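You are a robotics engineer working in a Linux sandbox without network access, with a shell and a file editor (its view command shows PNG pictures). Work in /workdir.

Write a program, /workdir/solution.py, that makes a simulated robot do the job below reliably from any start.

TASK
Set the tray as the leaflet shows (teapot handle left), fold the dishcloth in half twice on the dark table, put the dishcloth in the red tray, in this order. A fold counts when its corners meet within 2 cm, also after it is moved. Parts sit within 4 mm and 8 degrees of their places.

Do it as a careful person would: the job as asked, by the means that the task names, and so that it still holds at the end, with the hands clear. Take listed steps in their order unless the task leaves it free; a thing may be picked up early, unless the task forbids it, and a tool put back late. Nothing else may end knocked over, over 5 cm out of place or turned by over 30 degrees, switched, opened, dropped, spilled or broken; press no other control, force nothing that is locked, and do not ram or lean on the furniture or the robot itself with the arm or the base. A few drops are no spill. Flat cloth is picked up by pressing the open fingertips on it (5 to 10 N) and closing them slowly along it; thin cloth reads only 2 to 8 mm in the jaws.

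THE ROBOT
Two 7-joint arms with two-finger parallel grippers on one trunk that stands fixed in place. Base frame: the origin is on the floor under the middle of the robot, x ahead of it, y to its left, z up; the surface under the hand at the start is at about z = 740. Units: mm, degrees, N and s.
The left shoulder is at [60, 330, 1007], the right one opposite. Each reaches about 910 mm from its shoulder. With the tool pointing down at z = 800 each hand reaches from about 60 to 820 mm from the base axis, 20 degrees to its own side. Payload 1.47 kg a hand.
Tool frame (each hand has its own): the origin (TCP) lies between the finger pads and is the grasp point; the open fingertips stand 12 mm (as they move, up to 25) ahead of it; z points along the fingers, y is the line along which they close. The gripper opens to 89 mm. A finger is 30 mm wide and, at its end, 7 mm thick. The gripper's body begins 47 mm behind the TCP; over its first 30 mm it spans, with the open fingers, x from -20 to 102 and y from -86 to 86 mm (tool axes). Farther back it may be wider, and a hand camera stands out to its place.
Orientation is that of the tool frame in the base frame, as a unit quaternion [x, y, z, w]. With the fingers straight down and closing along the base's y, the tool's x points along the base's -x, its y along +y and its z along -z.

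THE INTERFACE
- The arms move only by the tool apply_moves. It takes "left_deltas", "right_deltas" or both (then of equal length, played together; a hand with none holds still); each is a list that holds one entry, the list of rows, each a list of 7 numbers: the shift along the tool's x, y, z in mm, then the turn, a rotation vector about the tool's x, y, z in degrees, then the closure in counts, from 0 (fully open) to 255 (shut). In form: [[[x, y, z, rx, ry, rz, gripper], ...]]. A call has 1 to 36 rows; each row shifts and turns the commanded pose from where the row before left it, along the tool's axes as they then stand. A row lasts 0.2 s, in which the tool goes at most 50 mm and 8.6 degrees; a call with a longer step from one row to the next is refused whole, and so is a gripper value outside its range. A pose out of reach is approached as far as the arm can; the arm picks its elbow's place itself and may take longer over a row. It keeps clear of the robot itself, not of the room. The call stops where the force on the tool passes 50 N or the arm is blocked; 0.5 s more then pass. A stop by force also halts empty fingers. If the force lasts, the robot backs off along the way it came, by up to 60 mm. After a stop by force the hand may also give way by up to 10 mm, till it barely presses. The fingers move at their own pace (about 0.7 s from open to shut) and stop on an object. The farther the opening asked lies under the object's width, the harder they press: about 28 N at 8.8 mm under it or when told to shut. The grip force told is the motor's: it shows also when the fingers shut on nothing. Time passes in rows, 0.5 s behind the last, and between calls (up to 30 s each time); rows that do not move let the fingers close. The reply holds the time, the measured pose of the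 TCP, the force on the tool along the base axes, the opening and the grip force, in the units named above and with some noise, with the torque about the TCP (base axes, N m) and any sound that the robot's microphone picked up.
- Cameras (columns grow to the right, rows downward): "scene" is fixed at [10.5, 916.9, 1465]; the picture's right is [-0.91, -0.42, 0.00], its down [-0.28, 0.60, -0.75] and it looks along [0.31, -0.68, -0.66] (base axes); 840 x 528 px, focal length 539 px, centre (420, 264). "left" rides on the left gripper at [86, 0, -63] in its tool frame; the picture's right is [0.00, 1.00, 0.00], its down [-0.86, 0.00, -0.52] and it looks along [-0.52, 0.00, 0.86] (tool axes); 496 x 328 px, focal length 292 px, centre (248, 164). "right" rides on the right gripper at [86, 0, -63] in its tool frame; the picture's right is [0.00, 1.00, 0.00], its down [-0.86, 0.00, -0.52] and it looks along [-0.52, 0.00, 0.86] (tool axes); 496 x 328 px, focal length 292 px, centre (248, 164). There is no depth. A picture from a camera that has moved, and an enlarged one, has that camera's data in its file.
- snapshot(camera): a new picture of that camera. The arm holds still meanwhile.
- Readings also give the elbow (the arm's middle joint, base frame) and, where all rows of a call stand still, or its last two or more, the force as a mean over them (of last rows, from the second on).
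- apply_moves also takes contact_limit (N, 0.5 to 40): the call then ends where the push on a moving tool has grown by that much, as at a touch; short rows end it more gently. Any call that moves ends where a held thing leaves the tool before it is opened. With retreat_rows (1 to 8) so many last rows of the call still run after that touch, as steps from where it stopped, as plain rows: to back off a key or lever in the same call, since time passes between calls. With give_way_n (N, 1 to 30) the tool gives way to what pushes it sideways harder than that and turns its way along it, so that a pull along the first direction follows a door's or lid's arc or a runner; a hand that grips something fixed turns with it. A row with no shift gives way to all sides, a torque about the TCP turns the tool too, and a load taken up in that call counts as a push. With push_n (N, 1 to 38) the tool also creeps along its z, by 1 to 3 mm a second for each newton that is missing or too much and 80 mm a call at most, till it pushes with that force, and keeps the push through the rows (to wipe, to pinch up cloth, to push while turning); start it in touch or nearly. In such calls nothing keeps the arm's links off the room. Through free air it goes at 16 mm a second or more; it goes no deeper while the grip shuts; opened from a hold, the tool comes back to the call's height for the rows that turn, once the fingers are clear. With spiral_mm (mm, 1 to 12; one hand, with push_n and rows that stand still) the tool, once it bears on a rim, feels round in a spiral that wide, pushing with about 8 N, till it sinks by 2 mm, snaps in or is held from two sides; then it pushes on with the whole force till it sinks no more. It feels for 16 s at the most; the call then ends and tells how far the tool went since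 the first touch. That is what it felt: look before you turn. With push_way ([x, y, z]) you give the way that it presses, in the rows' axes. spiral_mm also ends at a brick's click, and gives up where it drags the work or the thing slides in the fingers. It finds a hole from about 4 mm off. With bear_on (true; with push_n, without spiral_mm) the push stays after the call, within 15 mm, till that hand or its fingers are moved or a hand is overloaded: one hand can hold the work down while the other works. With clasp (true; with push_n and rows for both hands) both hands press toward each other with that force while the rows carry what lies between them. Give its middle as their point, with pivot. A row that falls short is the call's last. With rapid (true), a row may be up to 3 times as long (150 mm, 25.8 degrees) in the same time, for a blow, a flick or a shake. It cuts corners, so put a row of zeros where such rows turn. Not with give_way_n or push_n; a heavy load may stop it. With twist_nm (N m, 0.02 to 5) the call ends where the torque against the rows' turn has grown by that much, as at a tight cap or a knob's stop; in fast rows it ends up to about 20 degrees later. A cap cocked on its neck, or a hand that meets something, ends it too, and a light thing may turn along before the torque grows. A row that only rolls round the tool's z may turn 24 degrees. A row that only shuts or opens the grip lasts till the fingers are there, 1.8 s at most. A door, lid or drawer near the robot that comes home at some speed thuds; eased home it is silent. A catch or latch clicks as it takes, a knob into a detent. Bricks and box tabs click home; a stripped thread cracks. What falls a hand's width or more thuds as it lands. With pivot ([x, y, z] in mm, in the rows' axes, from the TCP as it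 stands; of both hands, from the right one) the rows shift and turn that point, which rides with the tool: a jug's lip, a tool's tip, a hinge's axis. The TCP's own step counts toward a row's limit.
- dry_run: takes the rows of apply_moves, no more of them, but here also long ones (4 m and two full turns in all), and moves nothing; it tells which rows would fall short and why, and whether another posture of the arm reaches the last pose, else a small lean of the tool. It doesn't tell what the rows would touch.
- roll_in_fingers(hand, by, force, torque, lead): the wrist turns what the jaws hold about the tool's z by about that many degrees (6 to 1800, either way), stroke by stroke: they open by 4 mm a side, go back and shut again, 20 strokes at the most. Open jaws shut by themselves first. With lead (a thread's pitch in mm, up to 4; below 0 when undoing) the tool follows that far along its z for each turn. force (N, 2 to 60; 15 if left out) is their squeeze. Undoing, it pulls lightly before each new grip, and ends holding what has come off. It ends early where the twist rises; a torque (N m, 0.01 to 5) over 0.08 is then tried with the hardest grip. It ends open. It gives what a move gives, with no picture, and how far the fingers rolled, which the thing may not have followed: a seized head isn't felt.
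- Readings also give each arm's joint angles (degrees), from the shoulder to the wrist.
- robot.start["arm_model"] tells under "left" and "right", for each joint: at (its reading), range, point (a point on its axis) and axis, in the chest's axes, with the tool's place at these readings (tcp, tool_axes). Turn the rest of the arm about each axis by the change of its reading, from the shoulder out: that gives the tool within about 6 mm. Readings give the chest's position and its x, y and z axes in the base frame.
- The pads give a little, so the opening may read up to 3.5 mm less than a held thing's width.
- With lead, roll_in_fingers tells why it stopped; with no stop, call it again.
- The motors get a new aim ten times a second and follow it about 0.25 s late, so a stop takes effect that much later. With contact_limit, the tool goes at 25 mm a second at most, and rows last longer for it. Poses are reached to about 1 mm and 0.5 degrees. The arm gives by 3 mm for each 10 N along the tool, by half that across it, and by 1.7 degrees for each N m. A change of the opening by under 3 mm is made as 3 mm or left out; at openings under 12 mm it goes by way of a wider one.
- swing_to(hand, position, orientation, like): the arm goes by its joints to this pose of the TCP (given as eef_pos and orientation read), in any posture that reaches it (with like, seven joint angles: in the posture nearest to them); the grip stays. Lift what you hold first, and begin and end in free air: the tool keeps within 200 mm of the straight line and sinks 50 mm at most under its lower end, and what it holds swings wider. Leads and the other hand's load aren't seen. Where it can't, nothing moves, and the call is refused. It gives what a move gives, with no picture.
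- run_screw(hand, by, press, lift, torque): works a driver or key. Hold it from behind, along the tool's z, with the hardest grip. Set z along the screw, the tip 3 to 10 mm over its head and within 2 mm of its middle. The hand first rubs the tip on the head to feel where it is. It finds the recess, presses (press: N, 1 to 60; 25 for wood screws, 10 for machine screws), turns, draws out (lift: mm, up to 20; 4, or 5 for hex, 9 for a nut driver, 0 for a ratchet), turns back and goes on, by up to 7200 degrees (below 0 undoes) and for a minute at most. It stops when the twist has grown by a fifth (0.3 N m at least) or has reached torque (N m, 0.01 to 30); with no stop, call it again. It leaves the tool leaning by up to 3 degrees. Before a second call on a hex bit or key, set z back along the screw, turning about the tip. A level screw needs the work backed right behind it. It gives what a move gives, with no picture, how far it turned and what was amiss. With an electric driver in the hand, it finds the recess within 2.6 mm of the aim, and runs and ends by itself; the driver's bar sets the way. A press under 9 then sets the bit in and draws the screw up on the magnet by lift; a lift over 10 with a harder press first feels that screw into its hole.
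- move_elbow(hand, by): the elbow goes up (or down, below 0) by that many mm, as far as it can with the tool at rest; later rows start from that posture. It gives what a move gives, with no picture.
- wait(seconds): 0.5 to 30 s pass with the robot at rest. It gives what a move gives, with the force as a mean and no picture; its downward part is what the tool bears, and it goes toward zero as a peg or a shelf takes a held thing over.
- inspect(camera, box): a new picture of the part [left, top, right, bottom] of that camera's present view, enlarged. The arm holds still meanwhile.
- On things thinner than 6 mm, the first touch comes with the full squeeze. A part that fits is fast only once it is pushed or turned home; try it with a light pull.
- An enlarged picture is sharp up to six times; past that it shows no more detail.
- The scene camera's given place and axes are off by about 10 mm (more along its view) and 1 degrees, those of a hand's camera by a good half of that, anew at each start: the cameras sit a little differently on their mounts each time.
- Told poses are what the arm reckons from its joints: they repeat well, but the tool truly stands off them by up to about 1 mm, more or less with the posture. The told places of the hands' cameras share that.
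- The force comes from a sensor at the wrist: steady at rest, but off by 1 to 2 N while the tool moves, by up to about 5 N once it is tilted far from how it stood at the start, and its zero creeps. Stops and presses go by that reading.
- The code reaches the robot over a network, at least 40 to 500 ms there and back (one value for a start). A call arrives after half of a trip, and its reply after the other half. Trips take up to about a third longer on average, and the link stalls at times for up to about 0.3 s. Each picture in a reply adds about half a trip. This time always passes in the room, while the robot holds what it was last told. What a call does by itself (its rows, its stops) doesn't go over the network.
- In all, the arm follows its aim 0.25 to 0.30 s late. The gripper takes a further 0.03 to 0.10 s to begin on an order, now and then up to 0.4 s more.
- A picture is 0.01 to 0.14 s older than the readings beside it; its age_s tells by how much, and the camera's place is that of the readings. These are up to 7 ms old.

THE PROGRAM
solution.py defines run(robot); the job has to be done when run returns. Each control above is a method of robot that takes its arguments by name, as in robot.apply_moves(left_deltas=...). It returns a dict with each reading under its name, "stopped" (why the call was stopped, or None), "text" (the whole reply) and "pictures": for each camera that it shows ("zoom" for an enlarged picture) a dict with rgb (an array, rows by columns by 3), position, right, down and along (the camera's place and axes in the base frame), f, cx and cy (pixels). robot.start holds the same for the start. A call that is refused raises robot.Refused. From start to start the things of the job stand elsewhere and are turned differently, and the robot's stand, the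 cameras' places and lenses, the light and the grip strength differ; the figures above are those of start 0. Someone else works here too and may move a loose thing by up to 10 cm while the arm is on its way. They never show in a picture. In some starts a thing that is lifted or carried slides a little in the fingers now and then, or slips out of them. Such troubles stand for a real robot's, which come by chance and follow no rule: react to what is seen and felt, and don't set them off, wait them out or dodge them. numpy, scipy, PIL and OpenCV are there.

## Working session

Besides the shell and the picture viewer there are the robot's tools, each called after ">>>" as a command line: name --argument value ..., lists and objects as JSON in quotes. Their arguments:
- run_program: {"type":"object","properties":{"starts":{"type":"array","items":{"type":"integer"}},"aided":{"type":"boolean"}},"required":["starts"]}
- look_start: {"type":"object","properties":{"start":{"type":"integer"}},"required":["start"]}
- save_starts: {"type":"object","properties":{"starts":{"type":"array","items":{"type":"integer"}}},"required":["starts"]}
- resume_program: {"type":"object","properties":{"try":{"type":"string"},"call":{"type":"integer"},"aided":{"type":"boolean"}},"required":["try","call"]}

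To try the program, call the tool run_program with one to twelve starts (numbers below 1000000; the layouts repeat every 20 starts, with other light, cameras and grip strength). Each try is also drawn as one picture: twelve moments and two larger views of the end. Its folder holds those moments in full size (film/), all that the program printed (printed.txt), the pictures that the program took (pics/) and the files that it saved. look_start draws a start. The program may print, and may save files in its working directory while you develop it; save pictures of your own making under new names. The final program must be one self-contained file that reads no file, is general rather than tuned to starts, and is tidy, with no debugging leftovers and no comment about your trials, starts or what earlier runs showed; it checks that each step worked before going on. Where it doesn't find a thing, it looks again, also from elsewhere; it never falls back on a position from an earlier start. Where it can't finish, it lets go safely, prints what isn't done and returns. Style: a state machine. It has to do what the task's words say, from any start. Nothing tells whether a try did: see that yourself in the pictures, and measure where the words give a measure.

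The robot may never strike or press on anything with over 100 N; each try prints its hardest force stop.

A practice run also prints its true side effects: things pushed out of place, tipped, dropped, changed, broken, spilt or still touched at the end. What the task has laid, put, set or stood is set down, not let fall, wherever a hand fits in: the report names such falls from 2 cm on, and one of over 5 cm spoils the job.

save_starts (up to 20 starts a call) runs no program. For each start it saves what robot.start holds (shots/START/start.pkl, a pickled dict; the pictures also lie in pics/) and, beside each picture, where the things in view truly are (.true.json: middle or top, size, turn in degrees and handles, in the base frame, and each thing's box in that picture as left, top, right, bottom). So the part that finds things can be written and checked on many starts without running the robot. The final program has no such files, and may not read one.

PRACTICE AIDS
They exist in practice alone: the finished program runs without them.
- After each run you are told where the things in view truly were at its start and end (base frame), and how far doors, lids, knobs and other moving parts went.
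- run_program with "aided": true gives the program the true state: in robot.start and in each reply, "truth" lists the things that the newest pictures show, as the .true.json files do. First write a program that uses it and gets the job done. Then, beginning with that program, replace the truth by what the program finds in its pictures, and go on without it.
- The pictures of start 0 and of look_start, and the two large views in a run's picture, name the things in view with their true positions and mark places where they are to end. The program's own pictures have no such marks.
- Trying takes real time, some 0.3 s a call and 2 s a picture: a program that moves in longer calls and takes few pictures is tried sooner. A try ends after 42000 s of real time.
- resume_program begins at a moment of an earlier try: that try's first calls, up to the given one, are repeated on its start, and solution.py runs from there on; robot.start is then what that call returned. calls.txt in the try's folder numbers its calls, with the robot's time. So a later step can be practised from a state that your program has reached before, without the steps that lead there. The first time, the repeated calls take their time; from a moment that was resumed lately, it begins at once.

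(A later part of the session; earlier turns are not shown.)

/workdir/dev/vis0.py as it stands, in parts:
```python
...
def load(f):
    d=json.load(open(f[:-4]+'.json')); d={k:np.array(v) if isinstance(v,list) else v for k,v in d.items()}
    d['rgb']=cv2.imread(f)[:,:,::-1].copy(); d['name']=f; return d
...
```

View /workdir/dev/a.png

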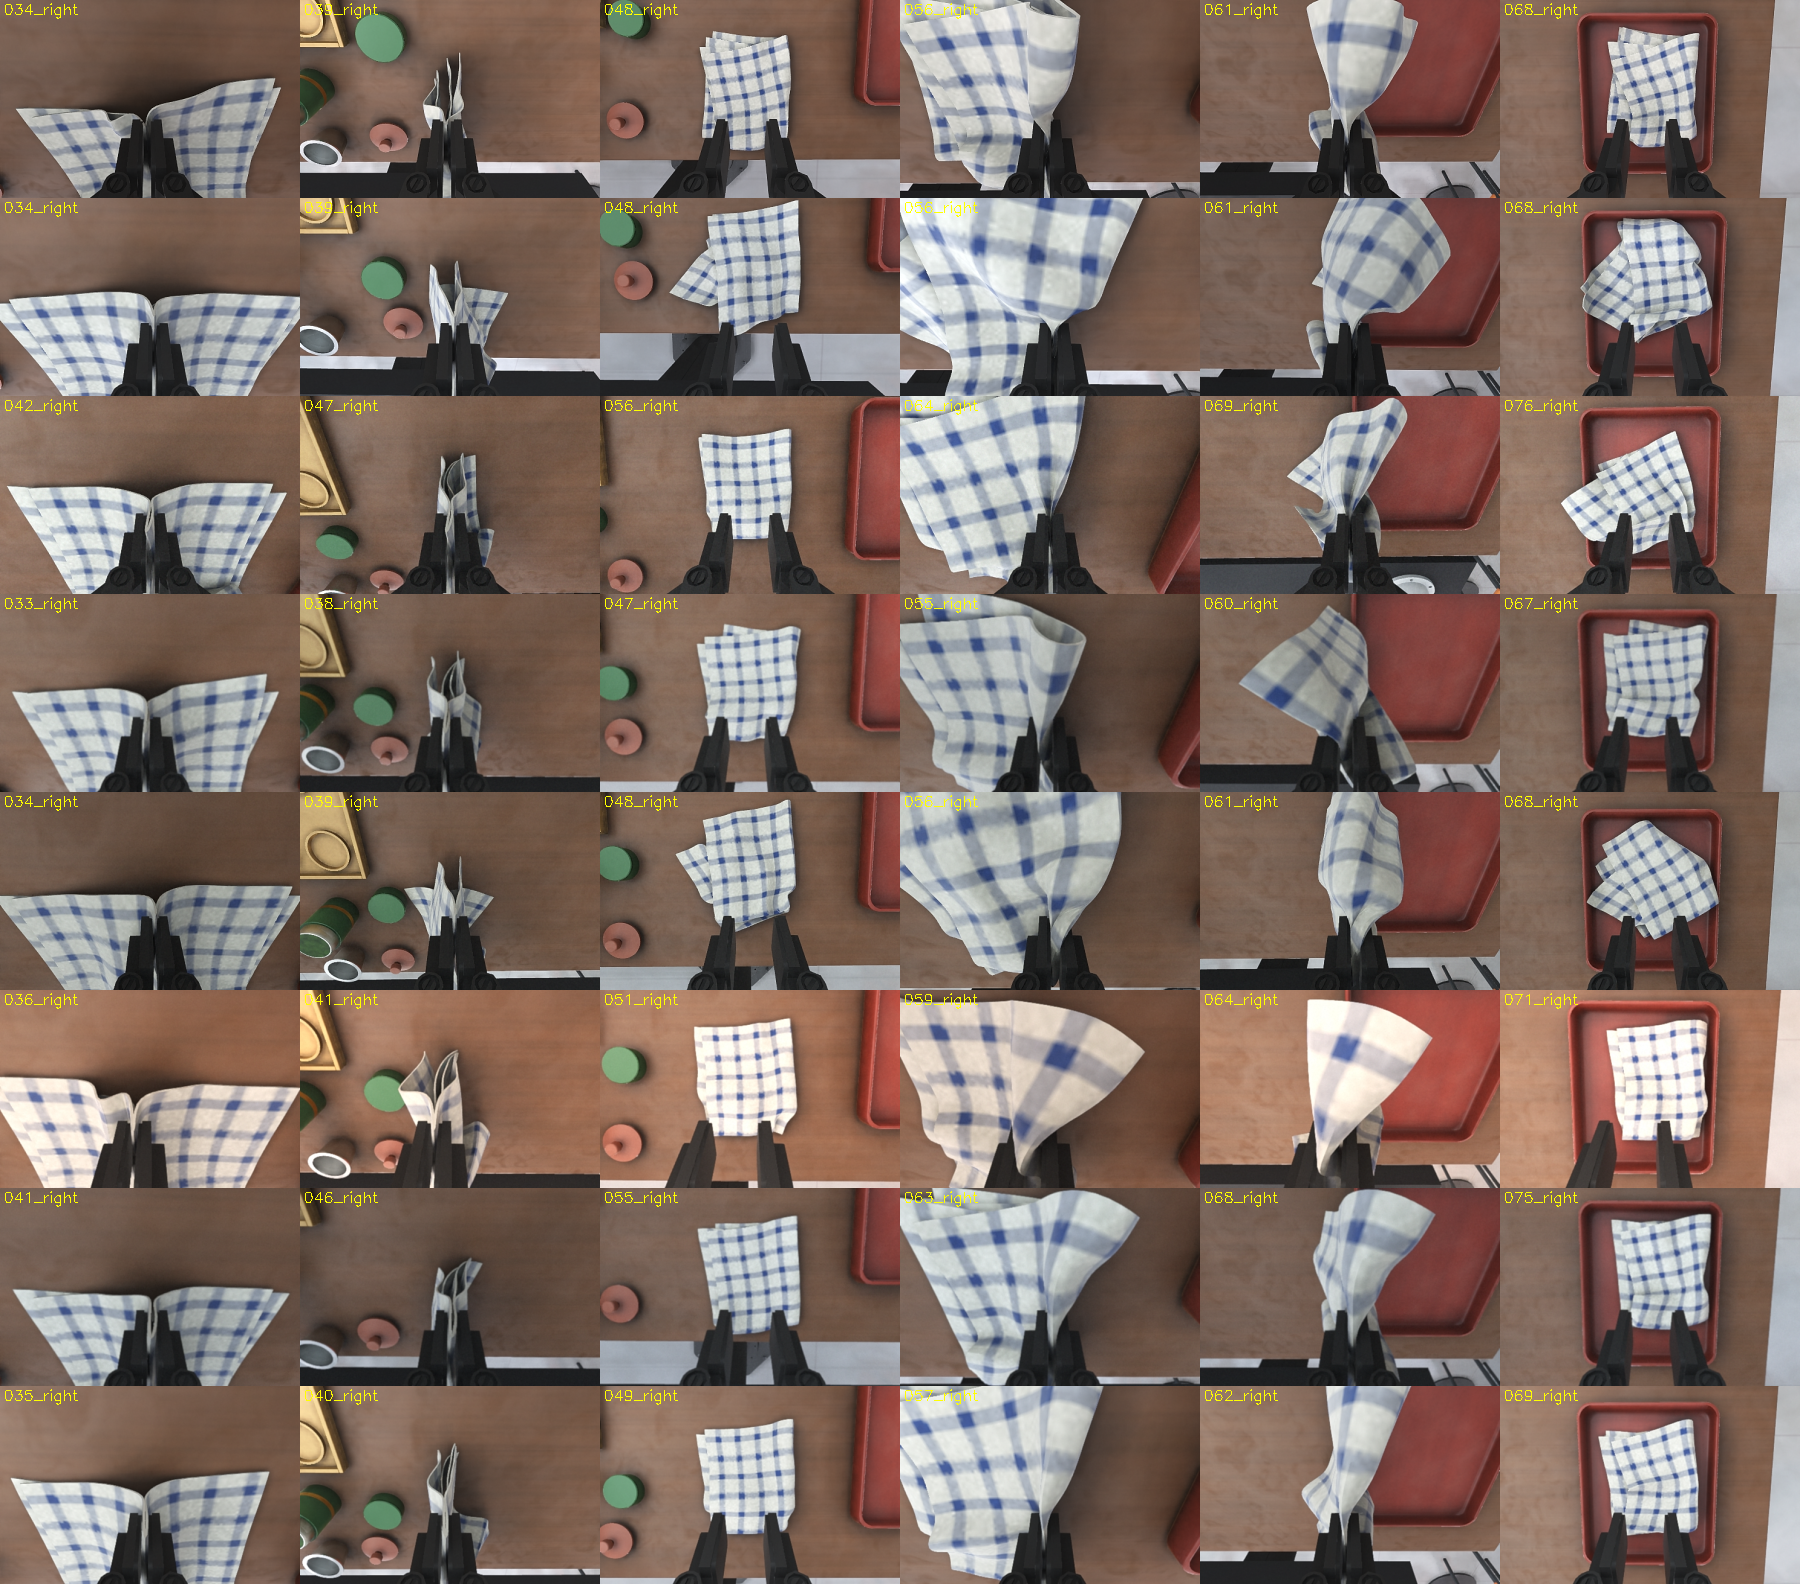

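```bash
cd /workdir; ls; ls dev; cat dev/lib0.py; cat dev/cl.py; cat dev/e9.py
```

```text
dev
pics
runs
shots
solution.py
start0
a.png
b.png
cal9.pkl
cl.py
e1.py
e10.py
e2.py
e3.py
e4.py
e5.py
e6.py
e7.py
e8.py
e9.py
g1.py
g2.py
g3.py
keys.py
lib0.py
m0.png
m1.png
m2.png
m3.png
mont.py
t1.py
vis0.py
import numpy as np, time, json, pickle
from scipy.spatial.transform import Rotation as Rot
DOWN=np.diag([-1.,1,-1])
def Rz(d): return Rot.from_euler('z',d,degrees=True).as_matrix()
def Ry(d): return Rot.from_euler('y',d,degrees=True).as_matrix()
def Rx(d): return Rot.from_euler('x',d,degrees=True).as_matrix()
def G(w): return float(np.clip((89-w)/0.35,0,255))
def tip(w): return float(np.interp(w,[0,8,19,37,54,72,89],[24.8,25.5,25.7,24.8,22.7,18.7,12.7]))
def brief(r,h='left'):
    return f"t={r['time_s']} p={r[h+'_eef_pos']} q={r[h+'_orientation']} F={r[h+'_force']} w={r[h+'_gripper_width']} ff={r[h+'_finger_force']} {'STOP '+r['stopped'][:60] if r['stopped'] else ''}"
class Bot:
    def __init__(s,robot):
        s.r=robot; s.last=robot.start; s.g={h:(0 if robot.start[h+'_gripper_width']>86 else 255 if robot.start[h+'_finger_force']>5 else G(robot.start[h+'_gripper_width'])) for h in ('left','right')}
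        s.c={h:s.pose(h) for h in s.g}
    def pose(s,h):
        return np.array(s.last[h+'_eef_pos'],float), Rot.from_quat(s.last[h+'_orientation']).as_matrix()
    def go2(s,ways,step=45,turn=8,hold=0,**k):
        """ways: hand -> list of (p,R[,g]) of equal length"""
        rows={h:[] for h in ways}
        for i in range(len(next(iter(ways.values())))):
            n=1; seg={}
            for h,w in ways.items():
                p,R=s.c[h]; q,Q,*g=w[i]
                q=p if q is None else np.array(q,float); Q=R if Q is None else Q
                rv=Rot.from_matrix(R.T@Q).as_rotvec(degrees=True)
                n=int(max(n,np.ceil(np.linalg.norm(q-p)/step),np.ceil(np.linalg.norm(rv)/turn),g[1] if len(g)>1 else 1))
                seg[h]=(p,R,q,Q,rv,s.g[h],g[0] if g and g[0] is not None else s.g[h])
            for h,(p,R,q,Q,rv,g0,g1) in seg.items():
                for j in range(n):
                    rows[h].append([*(R.T@(q-p)/n).tolist(),*(rv/n).tolist(),g0+(g1-g0)*(j+1)/n])
                    R=R@Rot.from_rotvec(rv/n,degrees=True).as_matrix()
                s.c[h]=(q,Q); s.g[h]=g1
        for h in rows: rows[h]+=[[0,0,0,0,0,0,s.g[h]]]*hold
        for i in range(0,len(next(iter(rows.values()))),36):
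            s.last=s.r.apply_moves(**{h+'_deltas':[rows[h][i:i+36]] for h in rows},**k)
            if s.last['stopped'] or 'push_n' in k:
                for h in ways: s.c[h]=(s.pose(h)[0],s.c[h][1] if 'contact_limit' in k or 'push_n' in k else s.pose(h)[1])
            if s.last['stopped']:
                if 'contact_limit' not in k: log('STOP',s.last['time_s'],s.last['stopped'][:150],[(h,s.last[h+'_eef_pos'],s.last[h+'_joint angles']) for h in ways])
                break
        for h in ways:
            p,R=s.pose(h)
            if np.linalg.norm(p-s.c[h][0])>8 or Rot.from_matrix(R.T@s.c[h][1]).magnitude()>.06:
                log('SHORT',h,(p-s.c[h][0]).round(1),[l for l in s.last['text'].split('\n') if 'short' in l or 'reach' in l]); s.c[h]=(p,R)
        return s.last
    def go(s,h,way,**k): return s.go2({h:way},**k)
    def zoom(s,cam,P,half):
        if cam=='scene': c=s.r.start['pictures']['scene']; W,H=840,528
        else:
            p,R=s.pose(cam); W,H=496,328
            c=dict(position=p+R@[86,0,-63],right=R@[0,1,0],down=R@[-.8557,0,-.5175],along=R@[-.5175,0,.8557],f=292.1,cx=248,cy=164)
        d=np.array(P)-c['position']; z=d@c['along']
        u=c['cx']+c['f']*d@c['right']/z; v=c['cy']+c['f']*d@c['down']/z
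        hh=min(half*c['f']/z,H/2); w=min(hh*W/H,W/2)
        u=np.clip(u,w,W-w); v=np.clip(v,hh,H-hh)
        return s.r.inspect(camera=cam,box=[int(u-w),int(v-hh),int(u+w),int(v+hh)])
    def view(s,h,P,yaw,tilt,dist):
        R=Rz(yaw)@Ry(tilt)@DOWN
        c=np.array(P)-R@np.array([-.5175,0,.8557])*dist
        return s.go(h,[(c-R@np.array([86,0,-63.]),R)])
class Kin:
    def __init__(s,start,h):
        m=start['arm_model'][h]; s.h=h; s.at=np.array(m['at']); s.pt=np.array(m['point']); s.ax=np.array(m['axis']); s.ax/=np.linalg.norm(s.ax,axis=1)[:,None]
        s.tcp=np.array(m['tcp']); s.A=np.array(m['tool_axes']).T; s.rng=np.array(m['range']); s.o=np.array(start['chest position']); s.base=s.pt[0]+s.o; s.sg=-1 if h=='left' else 1
    def fk(s,q):
        R=np.eye(3); t=np.zeros(3); P=[];Ax=[]
        for i in range(7):
            P.append(R@s.pt[i]+t+s.o); Ax.append(R@s.ax[i])
            r=Rot.from_rotvec(s.ax[i]*(q[i]-s.at[i]),degrees=True).as_matrix()
            t=t+R@(s.pt[i]-r@s.pt[i]); R=R@r
        return R@s.tcp+t+s.o,R@s.A,np.array(P),np.array(Ax)
    def ik(s,p,R):
        d=np.array(p)-s.base; az=np.degrees(np.arctan2(d[1],d[0])); yaw=np.degrees(np.arctan2(-R[1,0],-R[0,0]))
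        q=np.array([s.sg*az,0,0,120,0,60,s.sg*(180-(yaw-az)%360)]); fr=[0,1,3,4,5,6]
        for _ in range(40):
            t,T,P,Ax=s.fk(q); e=np.r_[p-t,200*Rot.from_matrix(R@T.T).as_rotvec()]
            if np.linalg.norm(e)<.5: break
            J=np.c_[np.cross(Ax,t-P),200*Ax].T[:,fr]
            q[fr]+=np.clip(np.degrees(np.linalg.solve(J.T@J+25*np.eye(6),J.T@e)),-15,15)
        return q
def home(b,h,p,R):
    q=Kin(b.r.start,h).ik(np.array(p,float),R)
    b.last=b.r.swing_to(hand=h,position=list(map(float,p)),orientation=Rot.from_matrix(R).as_quat().tolist(),like=q.tolist())
    b.c[h]=(np.array(p,float),R)
    pass
def dry(b,h,way):
    p,R=b.c[h]; rows=[]
    for q,Q in way:
        rows.append([*(R.T@(np.array(q)-p)).tolist(),*Rot.from_matrix(R.T@Q).as_rotvec(degrees=True).tolist(),b.g[h]]); p,R=np.array(q),Q
    return b.r.dry_run(**{h+'_deltas':[rows]})['text']
def cloth(b):
    for t in b.last.get('truth',[]):
        if t['name']=='dishcloth': return np.array(t['own_corners']),t
def log(*a):
    with open('log.txt','a') as f: print(*a,file=f)
Z=np.array([0,0,1.])
def unit(v): return v/np.linalg.norm(v)
def heading(v): return float(np.degrees(np.arctan2(v[1],v[0])))
def at(p,z): return np.r_[p[:2],z]
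def now(b):
    b.last=b.r.wait(seconds=.5); c=cloth(b); return c[0] if c else None
def widths(b,P): return [b.last[h+'_gripper_width'] for h in P]
def joints(b,P): return [np.round(b.last[h+'_joint angles']).astype(int).tolist() for h in P]
def tcp(p,R,z,w):
    """TCP that puts the lowest point of the fingertips at height z, their middle over p"""
    return at(p,z+15*abs(R[2,0]))-R[:,2]*tip(w)
def pinch(b,P,R,W,F=7,thick=1,rate=6,lift=35,twice=0):
    if not isinstance(W,dict): W={h:W for h in P}
    b.go2({h:[(tcp(P[h],R[h],825,W[h]),R[h],G(W[h])),(tcp(P[h],R[h],780,W[h]),R[h])] for h in P},hold=2)
    for k in range(1+twice):
        if k:
            b.go2({h:[(tcp(P[h],R[h],752,0),R[h])] for h in P},step=8,hold=1)
            b.go2({h:[(None,None,G(W[h]),1)] for h in P},hold=2)
        b.go2({h:[(tcp(P[h],R[h],743+thick,W[h]),R[h])] for h in P},step=8,hold=1)
        r=b.go2({h:[(None,None,None,3)] for h in P},push_n=F,bear_on=True)
        n=int((max(W.values())-14)/rate)+1
        r2=b.go2({h:[(b.c[h][0]-R[h][:,2]*(tip(w)-tip(W[h])),None,G(w),1) for w in np.linspace(W[h],14,n)[1:]]+[(None,None,255,1),(None,None,255,2)] for h in P},push_n=F)
        w0=widths(b,P)
    b.go2({h:[(tcp(P[h],R[h],740+lift,0),R[h])] for h in P},step=15,hold=1)
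    for h in P: b.c[h]=(b.pose(h)[0],b.c[h][1])
    log(' pinch z',[round(float(r[h+'_eef_pos'][2]-tip(W[h])),1) for h in P],'w',w0,widths(b,P))
    return min(widths(b,P))>.8
def lay(b,P,E,R,d,L,zend=10,floor=740,over=1.15):
    """from hanging to lying: the tips end at E, moving along d"""
    S=L*over+25; T=lambda h,s,z:(tcp(E[h]-d*s,R[h],z,0),R[h])
    b.go2({h:[(at(b.c[h][0],765+L+15+(floor>740)*25),None),T(h,S,740+L+15+(floor>740)*25)] for h in P},step=25,hold=4)
    w=widths(b,P)
    b.zoom('scene',at(np.mean(list(E.values()),0)-d*S,830),190); b.r.snapshot(camera='right')
    b.go2({h:[T(h,S,floor+L+15),T(h,S-40,floor+L-15),T(h,0,floor+zend)] for h in P},step=18,hold=1)
    b.r.snapshot(camera='right'); log(' laid w',w,widths(b,P))
def release(b,P,d,push=25):
    b.go2({h:[(None,None,G(25),1),(None,None,None,2),(b.c[h][0]+d*push+Z*12,None),(b.c[h][0]+d*(push+5)+Z*80,None)] for h in P},step=15)
def run(robot):
    b=Bot(robot); sn=start_no(robot); W=46
    W2,twice,W3,off3={2:(60,0,56,0),18:(46,0,56,20),10:(46,1,56,0),9:(72,0,56,20),7:(46,0,66,0),8:(60,0,66,20),11:(46,1,56,20),16:(72,0,56,0)}[sn]
    C,t=cloth(b); T={t['name']:t for t in robot.start['truth']}
    tray=np.array(T['bamboo tea tray']['centre']); red=tray+[-85,-625,0]
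    home(b,'right',[420,C[:,1].min()-50,1000],Rz(120)@DOWN)
    home(b,'left',[420,C[:,1].max()+150,1000],Rz(150)@DOWN)
    ix=C[:,0].argsort(); n=ix[:2][C[ix[:2],1].argsort()]; f=ix[2:][C[ix[2:],1].argsort()]; o=np.r_[n,f]
    X=np.array([1.,0,0]); Y=np.array([0,1.,0])
    def state(tag):
        c=now(b)[o]; log(tag,'e1',(c[:2]-c[2:]).astype(int)[:,:2].tolist(),'e2',(c[[0,2]]-c[[1,3]]).astype(int)[:,:2].tolist(),'open',cloth(b)[1]['lies_open'],'top',cloth(b)[1]['top_z']); return c
    log('START',sn,W2,twice,W3,off3)
    NR,NL,FR,FL=C[o]
    ex=unit((FL-NL+FR-NR)*[1,1,0]); ey=np.cross(Z,ex); a=heading(ex)
    P={'left':(NL+FL)/2-ey*22,'right':(NR+FR)/2+ey*22}; R={h:Rz(90+a)@DOWN for h in P}
    pinch(b,P,R,W)
    xf=max(320,max(NR[0],NL[0])+15); yc=(tray[1]-135+red[1]+100)/2-25; half=np.linalg.norm(P['left']-P['right'])/2
    lay(b,P,{'left':np.array([xf,yc+half,0]),'right':np.array([xf,yc-half,0])},{h:Rz(90)@DOWN for h in P},-X,171.5-W/2)
    release(b,P,-X)
    NR,NL,FR,FL=c=state('fold1')
    ey=unit((NL+FL-NR-FR)*[1,1,0]); ex=np.cross(ey,Z); a=heading(ex); M=c.mean(0)-ex*85
    b.go('left',[([350,yc+280,950],Rz(30)@DOWN)])
    b.view('right',M,180,25,330); robot.snapshot(camera='right')
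    R0={'right':Rz(180)@DOWN,'left':Ry(-12)@DOWN}; P={'left':M-ex*60,'right':M+ex*64}; R={h:Rz(a)@R0[h] for h in P}
    b.go('right',[(at(P['right'],870),R['right'])]); b.go('left',[(at(P['left']+Y*150,870),R['left'])])
    pinch(b,P,R,{'left':W2,'right':W2},thick=4,twice=twice); robot.snapshot(camera='left'); robot.snapshot(camera='right')
    c=state('lifted'); log(' asym N,F',[round(float((c[i]+c[i+1]-2*b.pose('right')[0])@ey)) for i in (0,2)])
    lay(b,P,{'left':np.array([xf+10,yc-45,0]),'right':np.array([xf+134,yc-45,0])},R0,-Y,137-W2/2*(1+twice),zend=12)
    release(b,P,-Y)
    c=state('fold2'); M=c.mean(0)-X*85-Y*66
    b.go('left',[([350,yc+200,950],None),([300,400,1000],Rz(90)@DOWN)])
    b.view('right',M,180,25,280); robot.snapshot(camera='right')
    P={'right':M-Y*66+Y*(W3/2-14)+X*off3}; R={'right':Rz(180)@DOWN}
    pinch(b,P,R,W3,thick=7); robot.snapshot(camera='right'); state('lifted')
    lay(b,P,{'right':red-Y*50+X*off3},R,-Y,112,zend=14,floor=745)
    release(b,P,-Y,15); state('tray')
    b.view('right',at(red,745),180,25,280); robot.snapshot(camera='right')
```

```bash
cd /workdir; for f in e3 e4 e5 e6; do echo "== $f"; cat dev/$f.py; done | cut -c1-220; ls runs; cat runs/017_start8/log.txt; cat runs/017_start8/calls.txt | cut -c1-100 | head -60
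```

```text
== e3
def run(robot):
    b=Bot(robot)
    key=round(robot.start['left_eef_pos'][0])
    #            W  tail iny zend tilt open diag
    par={392:(30,5,15,12,0,80,0),386:(30,5,15,25,25,80,0),466:(40,8,15,20,0,89,0),442:(24,4,15,10,0,60,0),407:(30,18,0,15,0,80,1),420:(30,5,15,12,0,80,2)}[key]
    W,tail,iny,zend,tilt,wo,diag=par; H=110
    log('PARAM',key,par)
    C,t=cloth(b); C0=C
    home(b,'right',[420,C[:,1].min()-50,1000],Rz(120)@DOWN)
    home(b,'left',[420,C[:,1].max()+150,1000],Rz(120)@DOWN)
    ix=C[:,0].argsort(); n=ix[:2][C[ix[:2],1].argsort()]; f=ix[2:][C[ix[2:],1].argsort()]
    NR,NL=C[n]; FR,FL=C[f]
    ex=unit((FL-NL)*[1,1,0]); ey=np.cross(Z,ex)
    R={h:Rz(90+heading(ex))@DOWN for h in b.g}
    inx=W/2+tail
    if diag==1:
        inx=iny=inx/2**.5; R={'left':Rz(45+heading(ex))@DOWN,'right':Rz(135+heading(ex))@DOWN}
    if diag==2:
        inx,iny=3,inx; R={h:Rz(180+heading(ex))@DOWN for h in b.g}
    P={'left':NL+ex*inx-ey*iny,'right':NR+ex*inx+ey*iny}
    def at(D,z): return {h:np.r_[D[h][:2],z] for h in D}
    b.go2({h:[(at(P,900)[h],R[h],G(W)),(at(P,775)[h],R[h]),(at(P,744+tip(W))[h],R[h])] for h in P},hold=1)
    def pics(tag,sc=True,hand=False):
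        if sc: b.zoom('scene',(NL+FR)/2+[0,0,50],190)
        if hand: robot.snapshot(camera='right')
        b.last=robot.wait(seconds=.5); c=cloth(b)[0]; r=b.last
        log(tag,'NR NL FR FL',c[np.r_[n,f]].astype(int).tolist(),'w',r['left_gripper_width'],r['right_gripper_width'],r['left_finger_force'],r['right_finger_force'],'err',(c[n]-c[f]).astype(int).tolist())
        return c
    r0=b.last
    r=b.go2({h:[(None,None,None,3)] for h in P},push_n=10,bear_on=True)
    log('bal',[round((R[h].T@(np.array(r[h+'_ft_torque'])-r0[h+'_ft_torque']))[0]/(10*(W+7)/2000),2) for h in P])
    b.go2({h:[(None,None,G(14),2),(None,None,255,1),(None,None,255,2)] for h in P},push_n=10)
    b.go2({h:[(at(P,785)[h],R[h])] for h in P},step=15,hold=1)
    for h in P: b.c[h]=(b.pose(h)[0],b.c[h][1])
    c=pics('lifted',False,True)
    back=max(20,c[f][:,0].max()-560)
    P={h:P[h]-ex*back for h in P}
    b.go2({h:[(at(P,790)[h],R[h])] for h in P},step=15,hold=1)
    c=pics('dragged',False); FR,FL=c[f]
    Q={'left':FL-ex*inx-ey*iny,'right':FR-ex*inx+ey*iny}
    def arc(f):
        o={}
        for h in P:
            T=Rot.from_rotvec(ey*tilt*f,degrees=True).as_matrix()@R[h]
            o[h]=(P[h]+(Q[h]-P[h])*(1-np.cos(f*np.pi))/2+Z*(zend*f+H*np.sin(f*np.pi))-T[:,2]*25,T)
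        return o
    b.go2({h:[arc(f)[h] for f in (.15,.25,.35,.5,.65,.8,.9,1)] for h in P},step=20); pics('end',False,True)
    b.go2({h:[(None,None,G(wo),1),(None,None,None,3)] for h in P}); pics('open',False,True)
    b.go2({h:[(at(Q,900)[h],R[h])] for h in P},step=20); pics('up',False)
    b.go('left',[([400,300,1000],None)])
    b.view('right',(FR+FL)/2-ex*85,90,25,330); robot.snapshot(camera='right')
== e4
def run(robot):
    b=Bot(robot); h='right'
    rng=np.random.default_rng(int(robot.start['left_eef_pos'][0]*10))
    C,t=cloth(b)
    home(b,'left',[420,400,1000],Rz(180)@DOWN)
    home(b,'right',[420,C[:,1].min(),950],Rz(120)@DOWN)
    ix=C[:,0].argsort(); n=ix[:2][C[ix[:2],1].argsort()]; f=ix[2:][C[ix[2:],1].argsort()]
    for k in range(14):
        b.last=robot.wait(seconds=.5); C=cloth(b)[0]
        NR,NL=C[n]; FR,FL=C[f]
        ex=unit((FR-NR)*[1,1,0]); ey=unit((NL-NR)*[1,1,0])
        W=[30,40,50,70][rng.integers(4)]; F=[6,10,14][rng.integers(3)]; tail=9; slow=[3.5,8,100][rng.integers(3)]
        sg=1 if k%2 else -1
        P=(NR if sg>0 else FR)+sg*ex*(W/2+tail)+ey*18
        R=Rz(90+heading(ex))@DOWN
        b.go(h,[(np.r_[P[:2],810],R,G(W)),(np.r_[P[:2],744+tip(W)],R)],hold=1)
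        r0=b.last
        r=b.go(h,[(None,None,None,3)],push_n=F,bear_on=True)
        tq=R.T@(np.array(r[h+'_ft_torque'])-r0[h+'_ft_torque']); Rm=b.pose(h)[1]; z1=r[h+'_eef_pos'][2]
        kk=max(int((W-13)/slow),0)
        r2=b.go(h,([(None,None,G(13),kk)] if kk else [])+[(None,None,255,1),(None,None,255,2)],push_n=F)
        if k<4: robot.snapshot(camera=h)
        b.go(h,[(np.r_[P[:2],790],R)],step=15,hold=1); r3=b.last
        log(f"W{W} F{F} slow{slow} sg{sg} Fz={r[h+'_force'][2]} z={z1-tip(W):.1f} bal={tq[0]/(F*(W+7)/2000):.2f} tilt={np.degrees(Rm[2,1]):.2f},{np.degrees(Rm[2,0]):.2f} -> w={r2[h+'_gripper_width']} ff={r2[h+'_finger_fo
        b.go(h,[(np.r_[P[:2],775]-sg*ex*6,R),(None,None,G(70),1),(np.r_[P[:2],820],R)],step=15)
    b.zoom('scene',(NL+FR)/2+[0,0,50],190)
== e5
def run(robot):
    b=Bot(robot); sn=start_no(robot)
    #       mode W  tail iny zend tilt open yawturn
    par={9:('x',36,9,18,12,0,80,0),11:('x',36,9,18,25,35,80,0),8:('y',36,9,8,15,40,70,0),10:('d',36,16,0,12,0,70,90),17:('e',36,-8,18,12,20,70,0),1:('r',30,22,0,12,0,70,90)}[sn]
    mode,W,tail,iny,zend,tilt,wo,yt=par; H=110
    log('PARAM',sn,par)
    C,t=cloth(b)
    home(b,'right',[420,C[:,1].min()-50,1000],Rz(120)@DOWN)
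    home(b,'left',[420,C[:,1].max()+150,1000],Rz(150)@DOWN)
    ix=C[:,0].argsort(); n=ix[:2][C[ix[:2],1].argsort()]; f=ix[2:][C[ix[2:],1].argsort()]
    NR,NL=C[n]; FR,FL=C[f]
    ex=unit((FL-NL)*[1,1,0]); ey=np.cross(Z,ex); a=heading(ex)
    inx=W/2+tail; sg={'left':-1,'right':1}; ci={'left':1,'right':0}
    yaw={'left':90,'right':90}
    if mode=='d': inx=iny=inx/2**.5; yaw={'left':225,'right':135}
    if mode=='r': inx=iny=tail/2**.5; yaw={'left':135,'right':45}
    if mode=='y': inx,iny=iny,inx; yaw={'left':180,'right':180}
    R={h:Rz(yaw[h]+a)@DOWN for h in b.g}
    def at(p,z): return np.r_[p[:2],z]
    def now():
        b.last=robot.wait(seconds=.5); return cloth(b)[0]
    def pics(tag,sc=True,hand=False):
        if sc: b.zoom('scene',(NL+FR)/2+[0,0,50],190)
        if hand: robot.snapshot(camera='right')
        c=now(); r=b.last
        log(tag,'NR NL FR FL',c[np.r_[n,f]].astype(int).tolist(),'w',r['left_gripper_width'],r['right_gripper_width'],'err',(c[n]-c[f]).astype(int).tolist())
        return c
    P={}
    for h in ('left','right'):
        for k in range(3):
            c=now(); w=W+10*k
            P[h]=c[n[ci[h]]]+ex*(inx+(5*k if mode in'xe' else 0))+ey*sg[h]*(iny+(5*k if mode=='y' else 0))
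            b.go(h,[(at(P[h],860),R[h],G(w)),(at(P[h],775),R[h]),(at(P[h],744+tip(w)),R[h])],hold=1)
            r0=b.last
            r=b.go(h,[(None,None,None,3)],push_n=8,bear_on=True)
            bal=(R[h].T@(np.array(r[h+'_ft_torque'])-r0[h+'_ft_torque']))[0]/(8*(w+7)/2000)
            r2=b.go(h,[(None,None,G(14),4),(None,None,255,1),(None,None,255,2)],push_n=8)
            robot.snapshot(camera=h)
            b.go(h,[(at(P[h],780),R[h])],step=15,hold=1); b.c[h]=(b.pose(h)[0],b.c[h][1])
            log(h,k,'bal %.2f'%bal,'z %.1f'%(r[h+'_eef_pos'][2]-tip(w)),'F',r[h+'_force'],'w',r2[h+'_gripper_width'],b.last[h+'_gripper_width'])
            if b.last[h+'_gripper_width']>.8: break
    c=pics('lifted',False)
    back=max(20,c[f][:,0].max()-560)
    P={h:P[h]-ex*back for h in P}
    b.go2({h:[(at(P[h],790),R[h])] for h in P},step=15,hold=1)
    c=pics('dragged',False); FR,FL=c[f]
    Q={'left':FL-ex*inx-ey*iny,'right':FR-ex*inx+ey*iny}
    if mode in 'xed': Q={h:Q[h]+ex*W/4 for h in Q}
    def arc(f):
        o={}
        for h in P:
            T=Rot.from_rotvec(ey*tilt*f,degrees=True).as_matrix()@Rz(sg[h]*yt*f)@R[h]
            o[h]=(P[h]+(Q[h]-P[h])*(1-np.cos(f*np.pi))/2+Z*(zend*f+H*np.sin(f*np.pi))-T[:,2]*25,T)
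        return o
    b.go2({h:[arc(f)[h] for f in (.15,.25,.35,.5,.65,.8,.9,1)] for h in P},step=20); pics('end',False,True)
    b.go2({h:[(None,None,G(wo),1),(None,None,None,3)] for h in P}); pics('open',False,True)
    b.go2({h:[(at(b.c[h][0],900),None)] for h in P},step=20); pics('up',False)
    b.go('left',[([400,300,1000],None)])
    b.view('right',(FR+FL)/2-ex*85,90,25,330); robot.snapshot(camera='right')
== e6
def run(robot):
    b=Bot(robot); sn=start_no(robot)
    W,two,tilt,zend={9:(50,0,30,20),11:(60,1,30,20),8:(70,0,30,25),10:(85,1,30,20),12:(60,0,0,10),1:(70,1,40,25)}[sn]
    log('PARAM',sn,W,two,tilt,zend)
    C,t=cloth(b)
    home(b,'right',[420,C[:,1].min()-50,1000],Rz(120)@DOWN)
    home(b,'left',[420,C[:,1].max()+150,1000],Rz(200)@DOWN)
    ix=C[:,0].argsort(); n=ix[:2][C[ix[:2],1].argsort()]; f=ix[2:][C[ix[2:],1].argsort()]; o=np.r_[n,f]
    def state(tag):
        c=now(b)[o]; log(tag,'NR NL FR FL',c.astype(int).tolist(),'e1',(c[:2]-c[2:]).astype(int)[:,:2].tolist(),'e2',(c[[0,2]]-c[[1,3]]).astype(int)[:,:2].tolist()); return c
    for k in range(3):
        NR,NL,FR,FL=state('flat')
        ex=unit((FL-NL+FR-NR)*[1,1,0]); ey=np.cross(Z,ex); a=heading(ex)
        P={'left':(NL+FL)/2-ey*20,'right':(NR+FR)/2+ey*20}; R={h:Rz(90+a)@DOWN for h in P}
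        if pinch(b,P,R,W): break
    state('lifted')
    mid=(P['left']+P['right'])/2
    lay(b,P,R,-ex,171.5-W/2,ex*(325-mid[0])+ey*10,tilt,zend); robot.snapshot(camera='right')
    b.go2({h:[(None,None,G(25),1),(None,None,None,2),(b.c[h][0]-ex*25+Z*12,None),(b.c[h][0]-ex*45+Z*80,None)] for h in P},step=15)
    NR,NL,FR,FL=c=state('fold1')
    b.go('left',[([350,300,1000],Rz(180)@DOWN)])
    M=c.mean(0)-ex*84
    b.view('right',M,180,25,330); robot.snapshot(camera='right')
    if not two: P={'right':M}; R={'right':Rz(180+a)@DOWN}
    else:
        P={'right':M+ex*66,'left':M-ex*62}; R={'right':Rz(180+a)@DOWN,'left':Rz(360+a)@DOWN}
        b.go('right',[(at(P['right'],900),R['right'])]); home(b,'left',at(P['left']+ey*150,950),R['left'])
    for k in range(1):
        if pinch(b,P,R,W,thick=4): break
    robot.snapshot(camera='right'); state('lifted')
    lay(b,P,R,-ey,137-W/2,-ey*60,tilt,zend); robot.snapshot(camera='right')
    b.go2({h:[(None,None,G(25),1),(None,None,None,2),(b.c[h][0]-ey*25+Z*12,None),(b.c[h][0]-ey*45+Z*80,None)] for h in P},step=15)
    c=state('fold2')
    if two: b.go('left',[([350,300,1000],None)])
    b.view('right',M,180,25,300); robot.snapshot(camera='right')
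002_start9
003_start9
004_start9
005_start9
006_start11
007_start1
007_start11
007_start16
007_start2
007_start3
007_start7
008_start11
008_start16
008_start7
009_start1
009_start10
009_start11
009_start17
009_start8
009_start9
010_start1
010_start10
010_start11
010_start17
010_start8
010_start9
011_start1
011_start10
011_start11
011_start12
011_start8
011_start9
012_start10
012_start11
012_start12
012_start8
013_start12
014_start10
014_start13
014_start15
014_start5
014_start7
014_start9
015_start10
016_start10
016_start18
016_start2
016_start7
016_start9
017_start10
017_start11
017_start16
017_start18
017_start2
017_start7
017_start8
017_start9
START 8 60 0 66 20
 pinch z [740.7, 741.0] w [2.3, 2.3] [2.3, 2.3]
 laid w [2.3, 2.3] [2.9, 2.3]
fold1 e1 [[-2, 4], [-4, 6]] e2 [[5, -273], [3, -271]] open 0.53 top 758.0
 pinch z [743.3, 741.8] w [5.7, 9.1] [5.2, 4.4]
lifted e1 [[-5, 2], [0, 13]] e2 [[-10, -213], [-5, -202]] open 0.4 top 799.0
 asym N,F [-4, -19]
 laid w [5.2, 4.4] [5.2, 4.4]
fold2 e1 [[-5, 14], [2, 12]] e2 [[-16, -3], [-9, -5]] open 0.27 top 767.0
 pinch z [743.6] w [11.7] [9.9]
lifted e1 [[-4, 13], [5, 10]] e2 [[-14, -1], [-5, -4]] open 0.2 top 809.0
 laid w [9.9] [9.9]
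tray e1 [[-10, 6], [-1, 16]] e2 [[-12, -3], [-3, 7]] open 0.26 top 779.0
1 5.1 s swing_to
2 9.7 s swing_to
3 12.9 s apply_moves
4 15.2 s apply_moves
5 16.8 s apply_moves
6 21.4 s apply_moves
7 23.3 s apply_moves
8 27.2 s apply_moves
9 27.6 s inspect
10 28.3 s snapshot
11 32.9 s apply_moves
12 33.5 s snapshot
13 36.9 s apply_moves
14 38.5 s wait
15 41.2 s apply_moves
16 44.7 s apply_moves
17 45.2 s snapshot
18 48.0 s apply_moves
19 50.0 s apply_moves
20 53.3 s apply_moves
21 55.5 s apply_moves
22 57.2 s apply_moves
23 66.3 s apply_moves
24 68.7 s apply_moves
25 69.2 s snapshot
26 69.8 s snapshot
27 71.5 s wait
28 75.2 s apply_moves
29 75.8 s inspect
30 76.4 s snapshot
31 80.4 s apply_moves
32 80.9 s snapshot
33 85.4 s apply_moves
34 86.8 s wait
35 91.8 s apply_moves
36 93.6 s apply_moves
37 94.1 s snapshot
38 96.8 s apply_moves
39 98.9 s apply_moves
40 100.5 s apply_moves
41 105.0 s apply_moves
42 106.9 s apply_moves
43 107.4 s snapshot
44 109.2 s wait
45 113.1 s apply_moves
46 113.6 s inspect
47 114.3 s snapshot
48 118.3 s apply_moves
49 118.9 s snapshot
50 122.3 s apply_moves
51 123.8 s wait
52 125.6 s apply_moves
53 126.1 s snapshot
```

```bash
cd /workdir; ls runs/017_start8 runs/017_start8/pics | head -60; python3 - <<'E'
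import json
t=json.load(open('shots/8/pics/000_scene.true.json'))
for x in (t if isinstance(t,list) else t.get('things',t)):
    if 'cloth' in x['name']: print(x)
E
for s in 2 7 9 10 11 16 18; do grep -E "START|fold2|tray|pinch" runs/017_start$s/log.txt | cut -c1-110; done
```

```text
runs/017_start8:
calls.txt
film
film.png
log.txt
pics
printed.txt
solution.py

runs/017_start8/pics:
000_left.json
000_left.png
000_right.json
000_right.png
000_scene.json
000_scene.png
013_zoom.json
013_zoom.png
014_right.json
014_right.png
017_right.json
017_right.png
024_right.json
024_right.png
035_left.json
035_left.png
036_right.json
036_right.png
040_zoom.json
040_zoom.png
041_right.json
041_right.png
044_right.json
044_right.png
051_right.json
051_right.png
059_right.json
059_right.png
063_zoom.json
063_zoom.png
064_right.json
064_right.png
066_right.json
066_right.png
071_right.json
071_right.png
{'name': 'dishcloth', 'centre': [425.0, -88.0, 741.0], 'corners': [[251.0, 57.0, 741.0], [248.0, -217.0, 741.0], [591.0, -227.0, 741.0], [594.0, 47.0, 742.0]], 'top_z': 742.0, 'own_corners': [[251.0, 57.0, 741.0], [248.0, -217.0, 741.0], [591.0, -227.0, 741.0], [594.0, 47.0, 742.0]], 'lies_open': 1.0, 'box': [326, 281, 541, 433]}
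START 2 60 0 56 0
 pinch z [741.3, 741.3] w [2.3, 2.3] [2.3, 2.3]
 pinch z [744.4, 742.1] w [4.0, 5.2] [4.0, 4.8]
fold2 e1 [[-10, 11], [11, 7]] e2 [[15, -10], [36, -14]] open 0.29 top 766.0
 pinch z [742.8] w [3.1] [3.1]
tray e1 [[0, -5], [29, 5]] e2 [[23, -23], [52, -13]] open 0.27 top 778.0
START 7 46 0 66 0
 pinch z [741.0, 740.7] w [5.3, 2.4] [2.4, 2.4]
 pinch z [743.8, 741.7] w [4.4, 2.4] [2.9, 2.4]
fold2 e1 [[-65, -46], [-52, 44]] e2 [[-10, -104], [3, -14]] open 0.3 top 778.0
 pinch z [743.6] w [6.4] [5.3]
tray e1 [[21, 13], [-86, 17]] e2 [[53, -10], [-54, -6]] open 0.27 top 786.0
START 9 72 0 56 20
 pinch z [741.0, 740.9] w [2.5, 2.5] [2.5, 2.5]
 pinch z [743.6, 741.7] w [5.9, 5.3] [3.7, 3.7]
fold2 e1 [[-39, 39], [-10, 12]] e2 [[-9, -3], [20, -30]] open 0.28 top 772.0
 pinch z [742.4] w [9.9] [8.1]
tray e1 [[-45, 41], [6, 15]] e2 [[-24, 0], [27, -26]] open 0.29 top 781.0
START 10 46 1 56 0
 pinch z [741.4, 741.5] w [2.2, 2.2] [2.2, 2.2]
 pinch z [743.5, 742.6] w [4.8, 5.2] [3.0, 4.8]
fold2 e1 [[-4, 0], [-2, 9]] e2 [[-6, -24], [-4, -15]] open 0.27 top 772.0
 pinch z [744.0] w [7.8] [2.2]
tray e1 [[-62, 50], [-44, 56]] e2 [[-3, -5], [15, 1]] open 0.29 top 794.0
START 11 46 1 56 20
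 pinch z [741.1, 740.6] w [2.4, 2.4] [2.4, 2.4]
 pinch z [743.6, 741.7] w [3.5, 4.9] [3.5, 4.9]
fold2 e1 [[-25, 6], [5, 14]] e2 [[-18, -20], [12, -12]] open 0.29 top 764.0
 pinch z [742.7] w [6.8] [4.1]
tray e1 [[24, 31], [19, 13]] e2 [[-4, -2], [-9, -20]] open 0.26 top 778.0
START 16 72 0 56 0
 pinch z [741.8, 740.6] w [2.9, 2.9] [2.9, 2.9]
 pinch z [744.0, 741.0] w [7.6, 5.0] [3.6, 4.7]
fold2 e1 [[-2, 12], [-7, 14]] e2 [[5, -14], [0, -12]] open 0.27 top 769.0
 pinch z [743.4] w [4.7] [3.2]
tray e1 [[7, -2], [8, 20]] e2 [[9, -11], [10, 11]] open 0.26 top 778.0
START 18 46 0 56 20
 pinch z [741.0, 741.1] w [3.3, 2.2] [3.3, 2.2]
 pinch z [743.7, 742.2] w [5.9, 2.2] [3.3, 2.2]
fold2 e1 [[-42, -48], [-115, 60]] e2 [[76, -115], [3, -7]] open 0.31 top 778.0
 pinch z [742.7] w [5.5] [3.3]
tray e1 [[-98, 46], [-123, 49]] e2 [[24, 7], [-1, 10]] open 0.29 top 792.0
```

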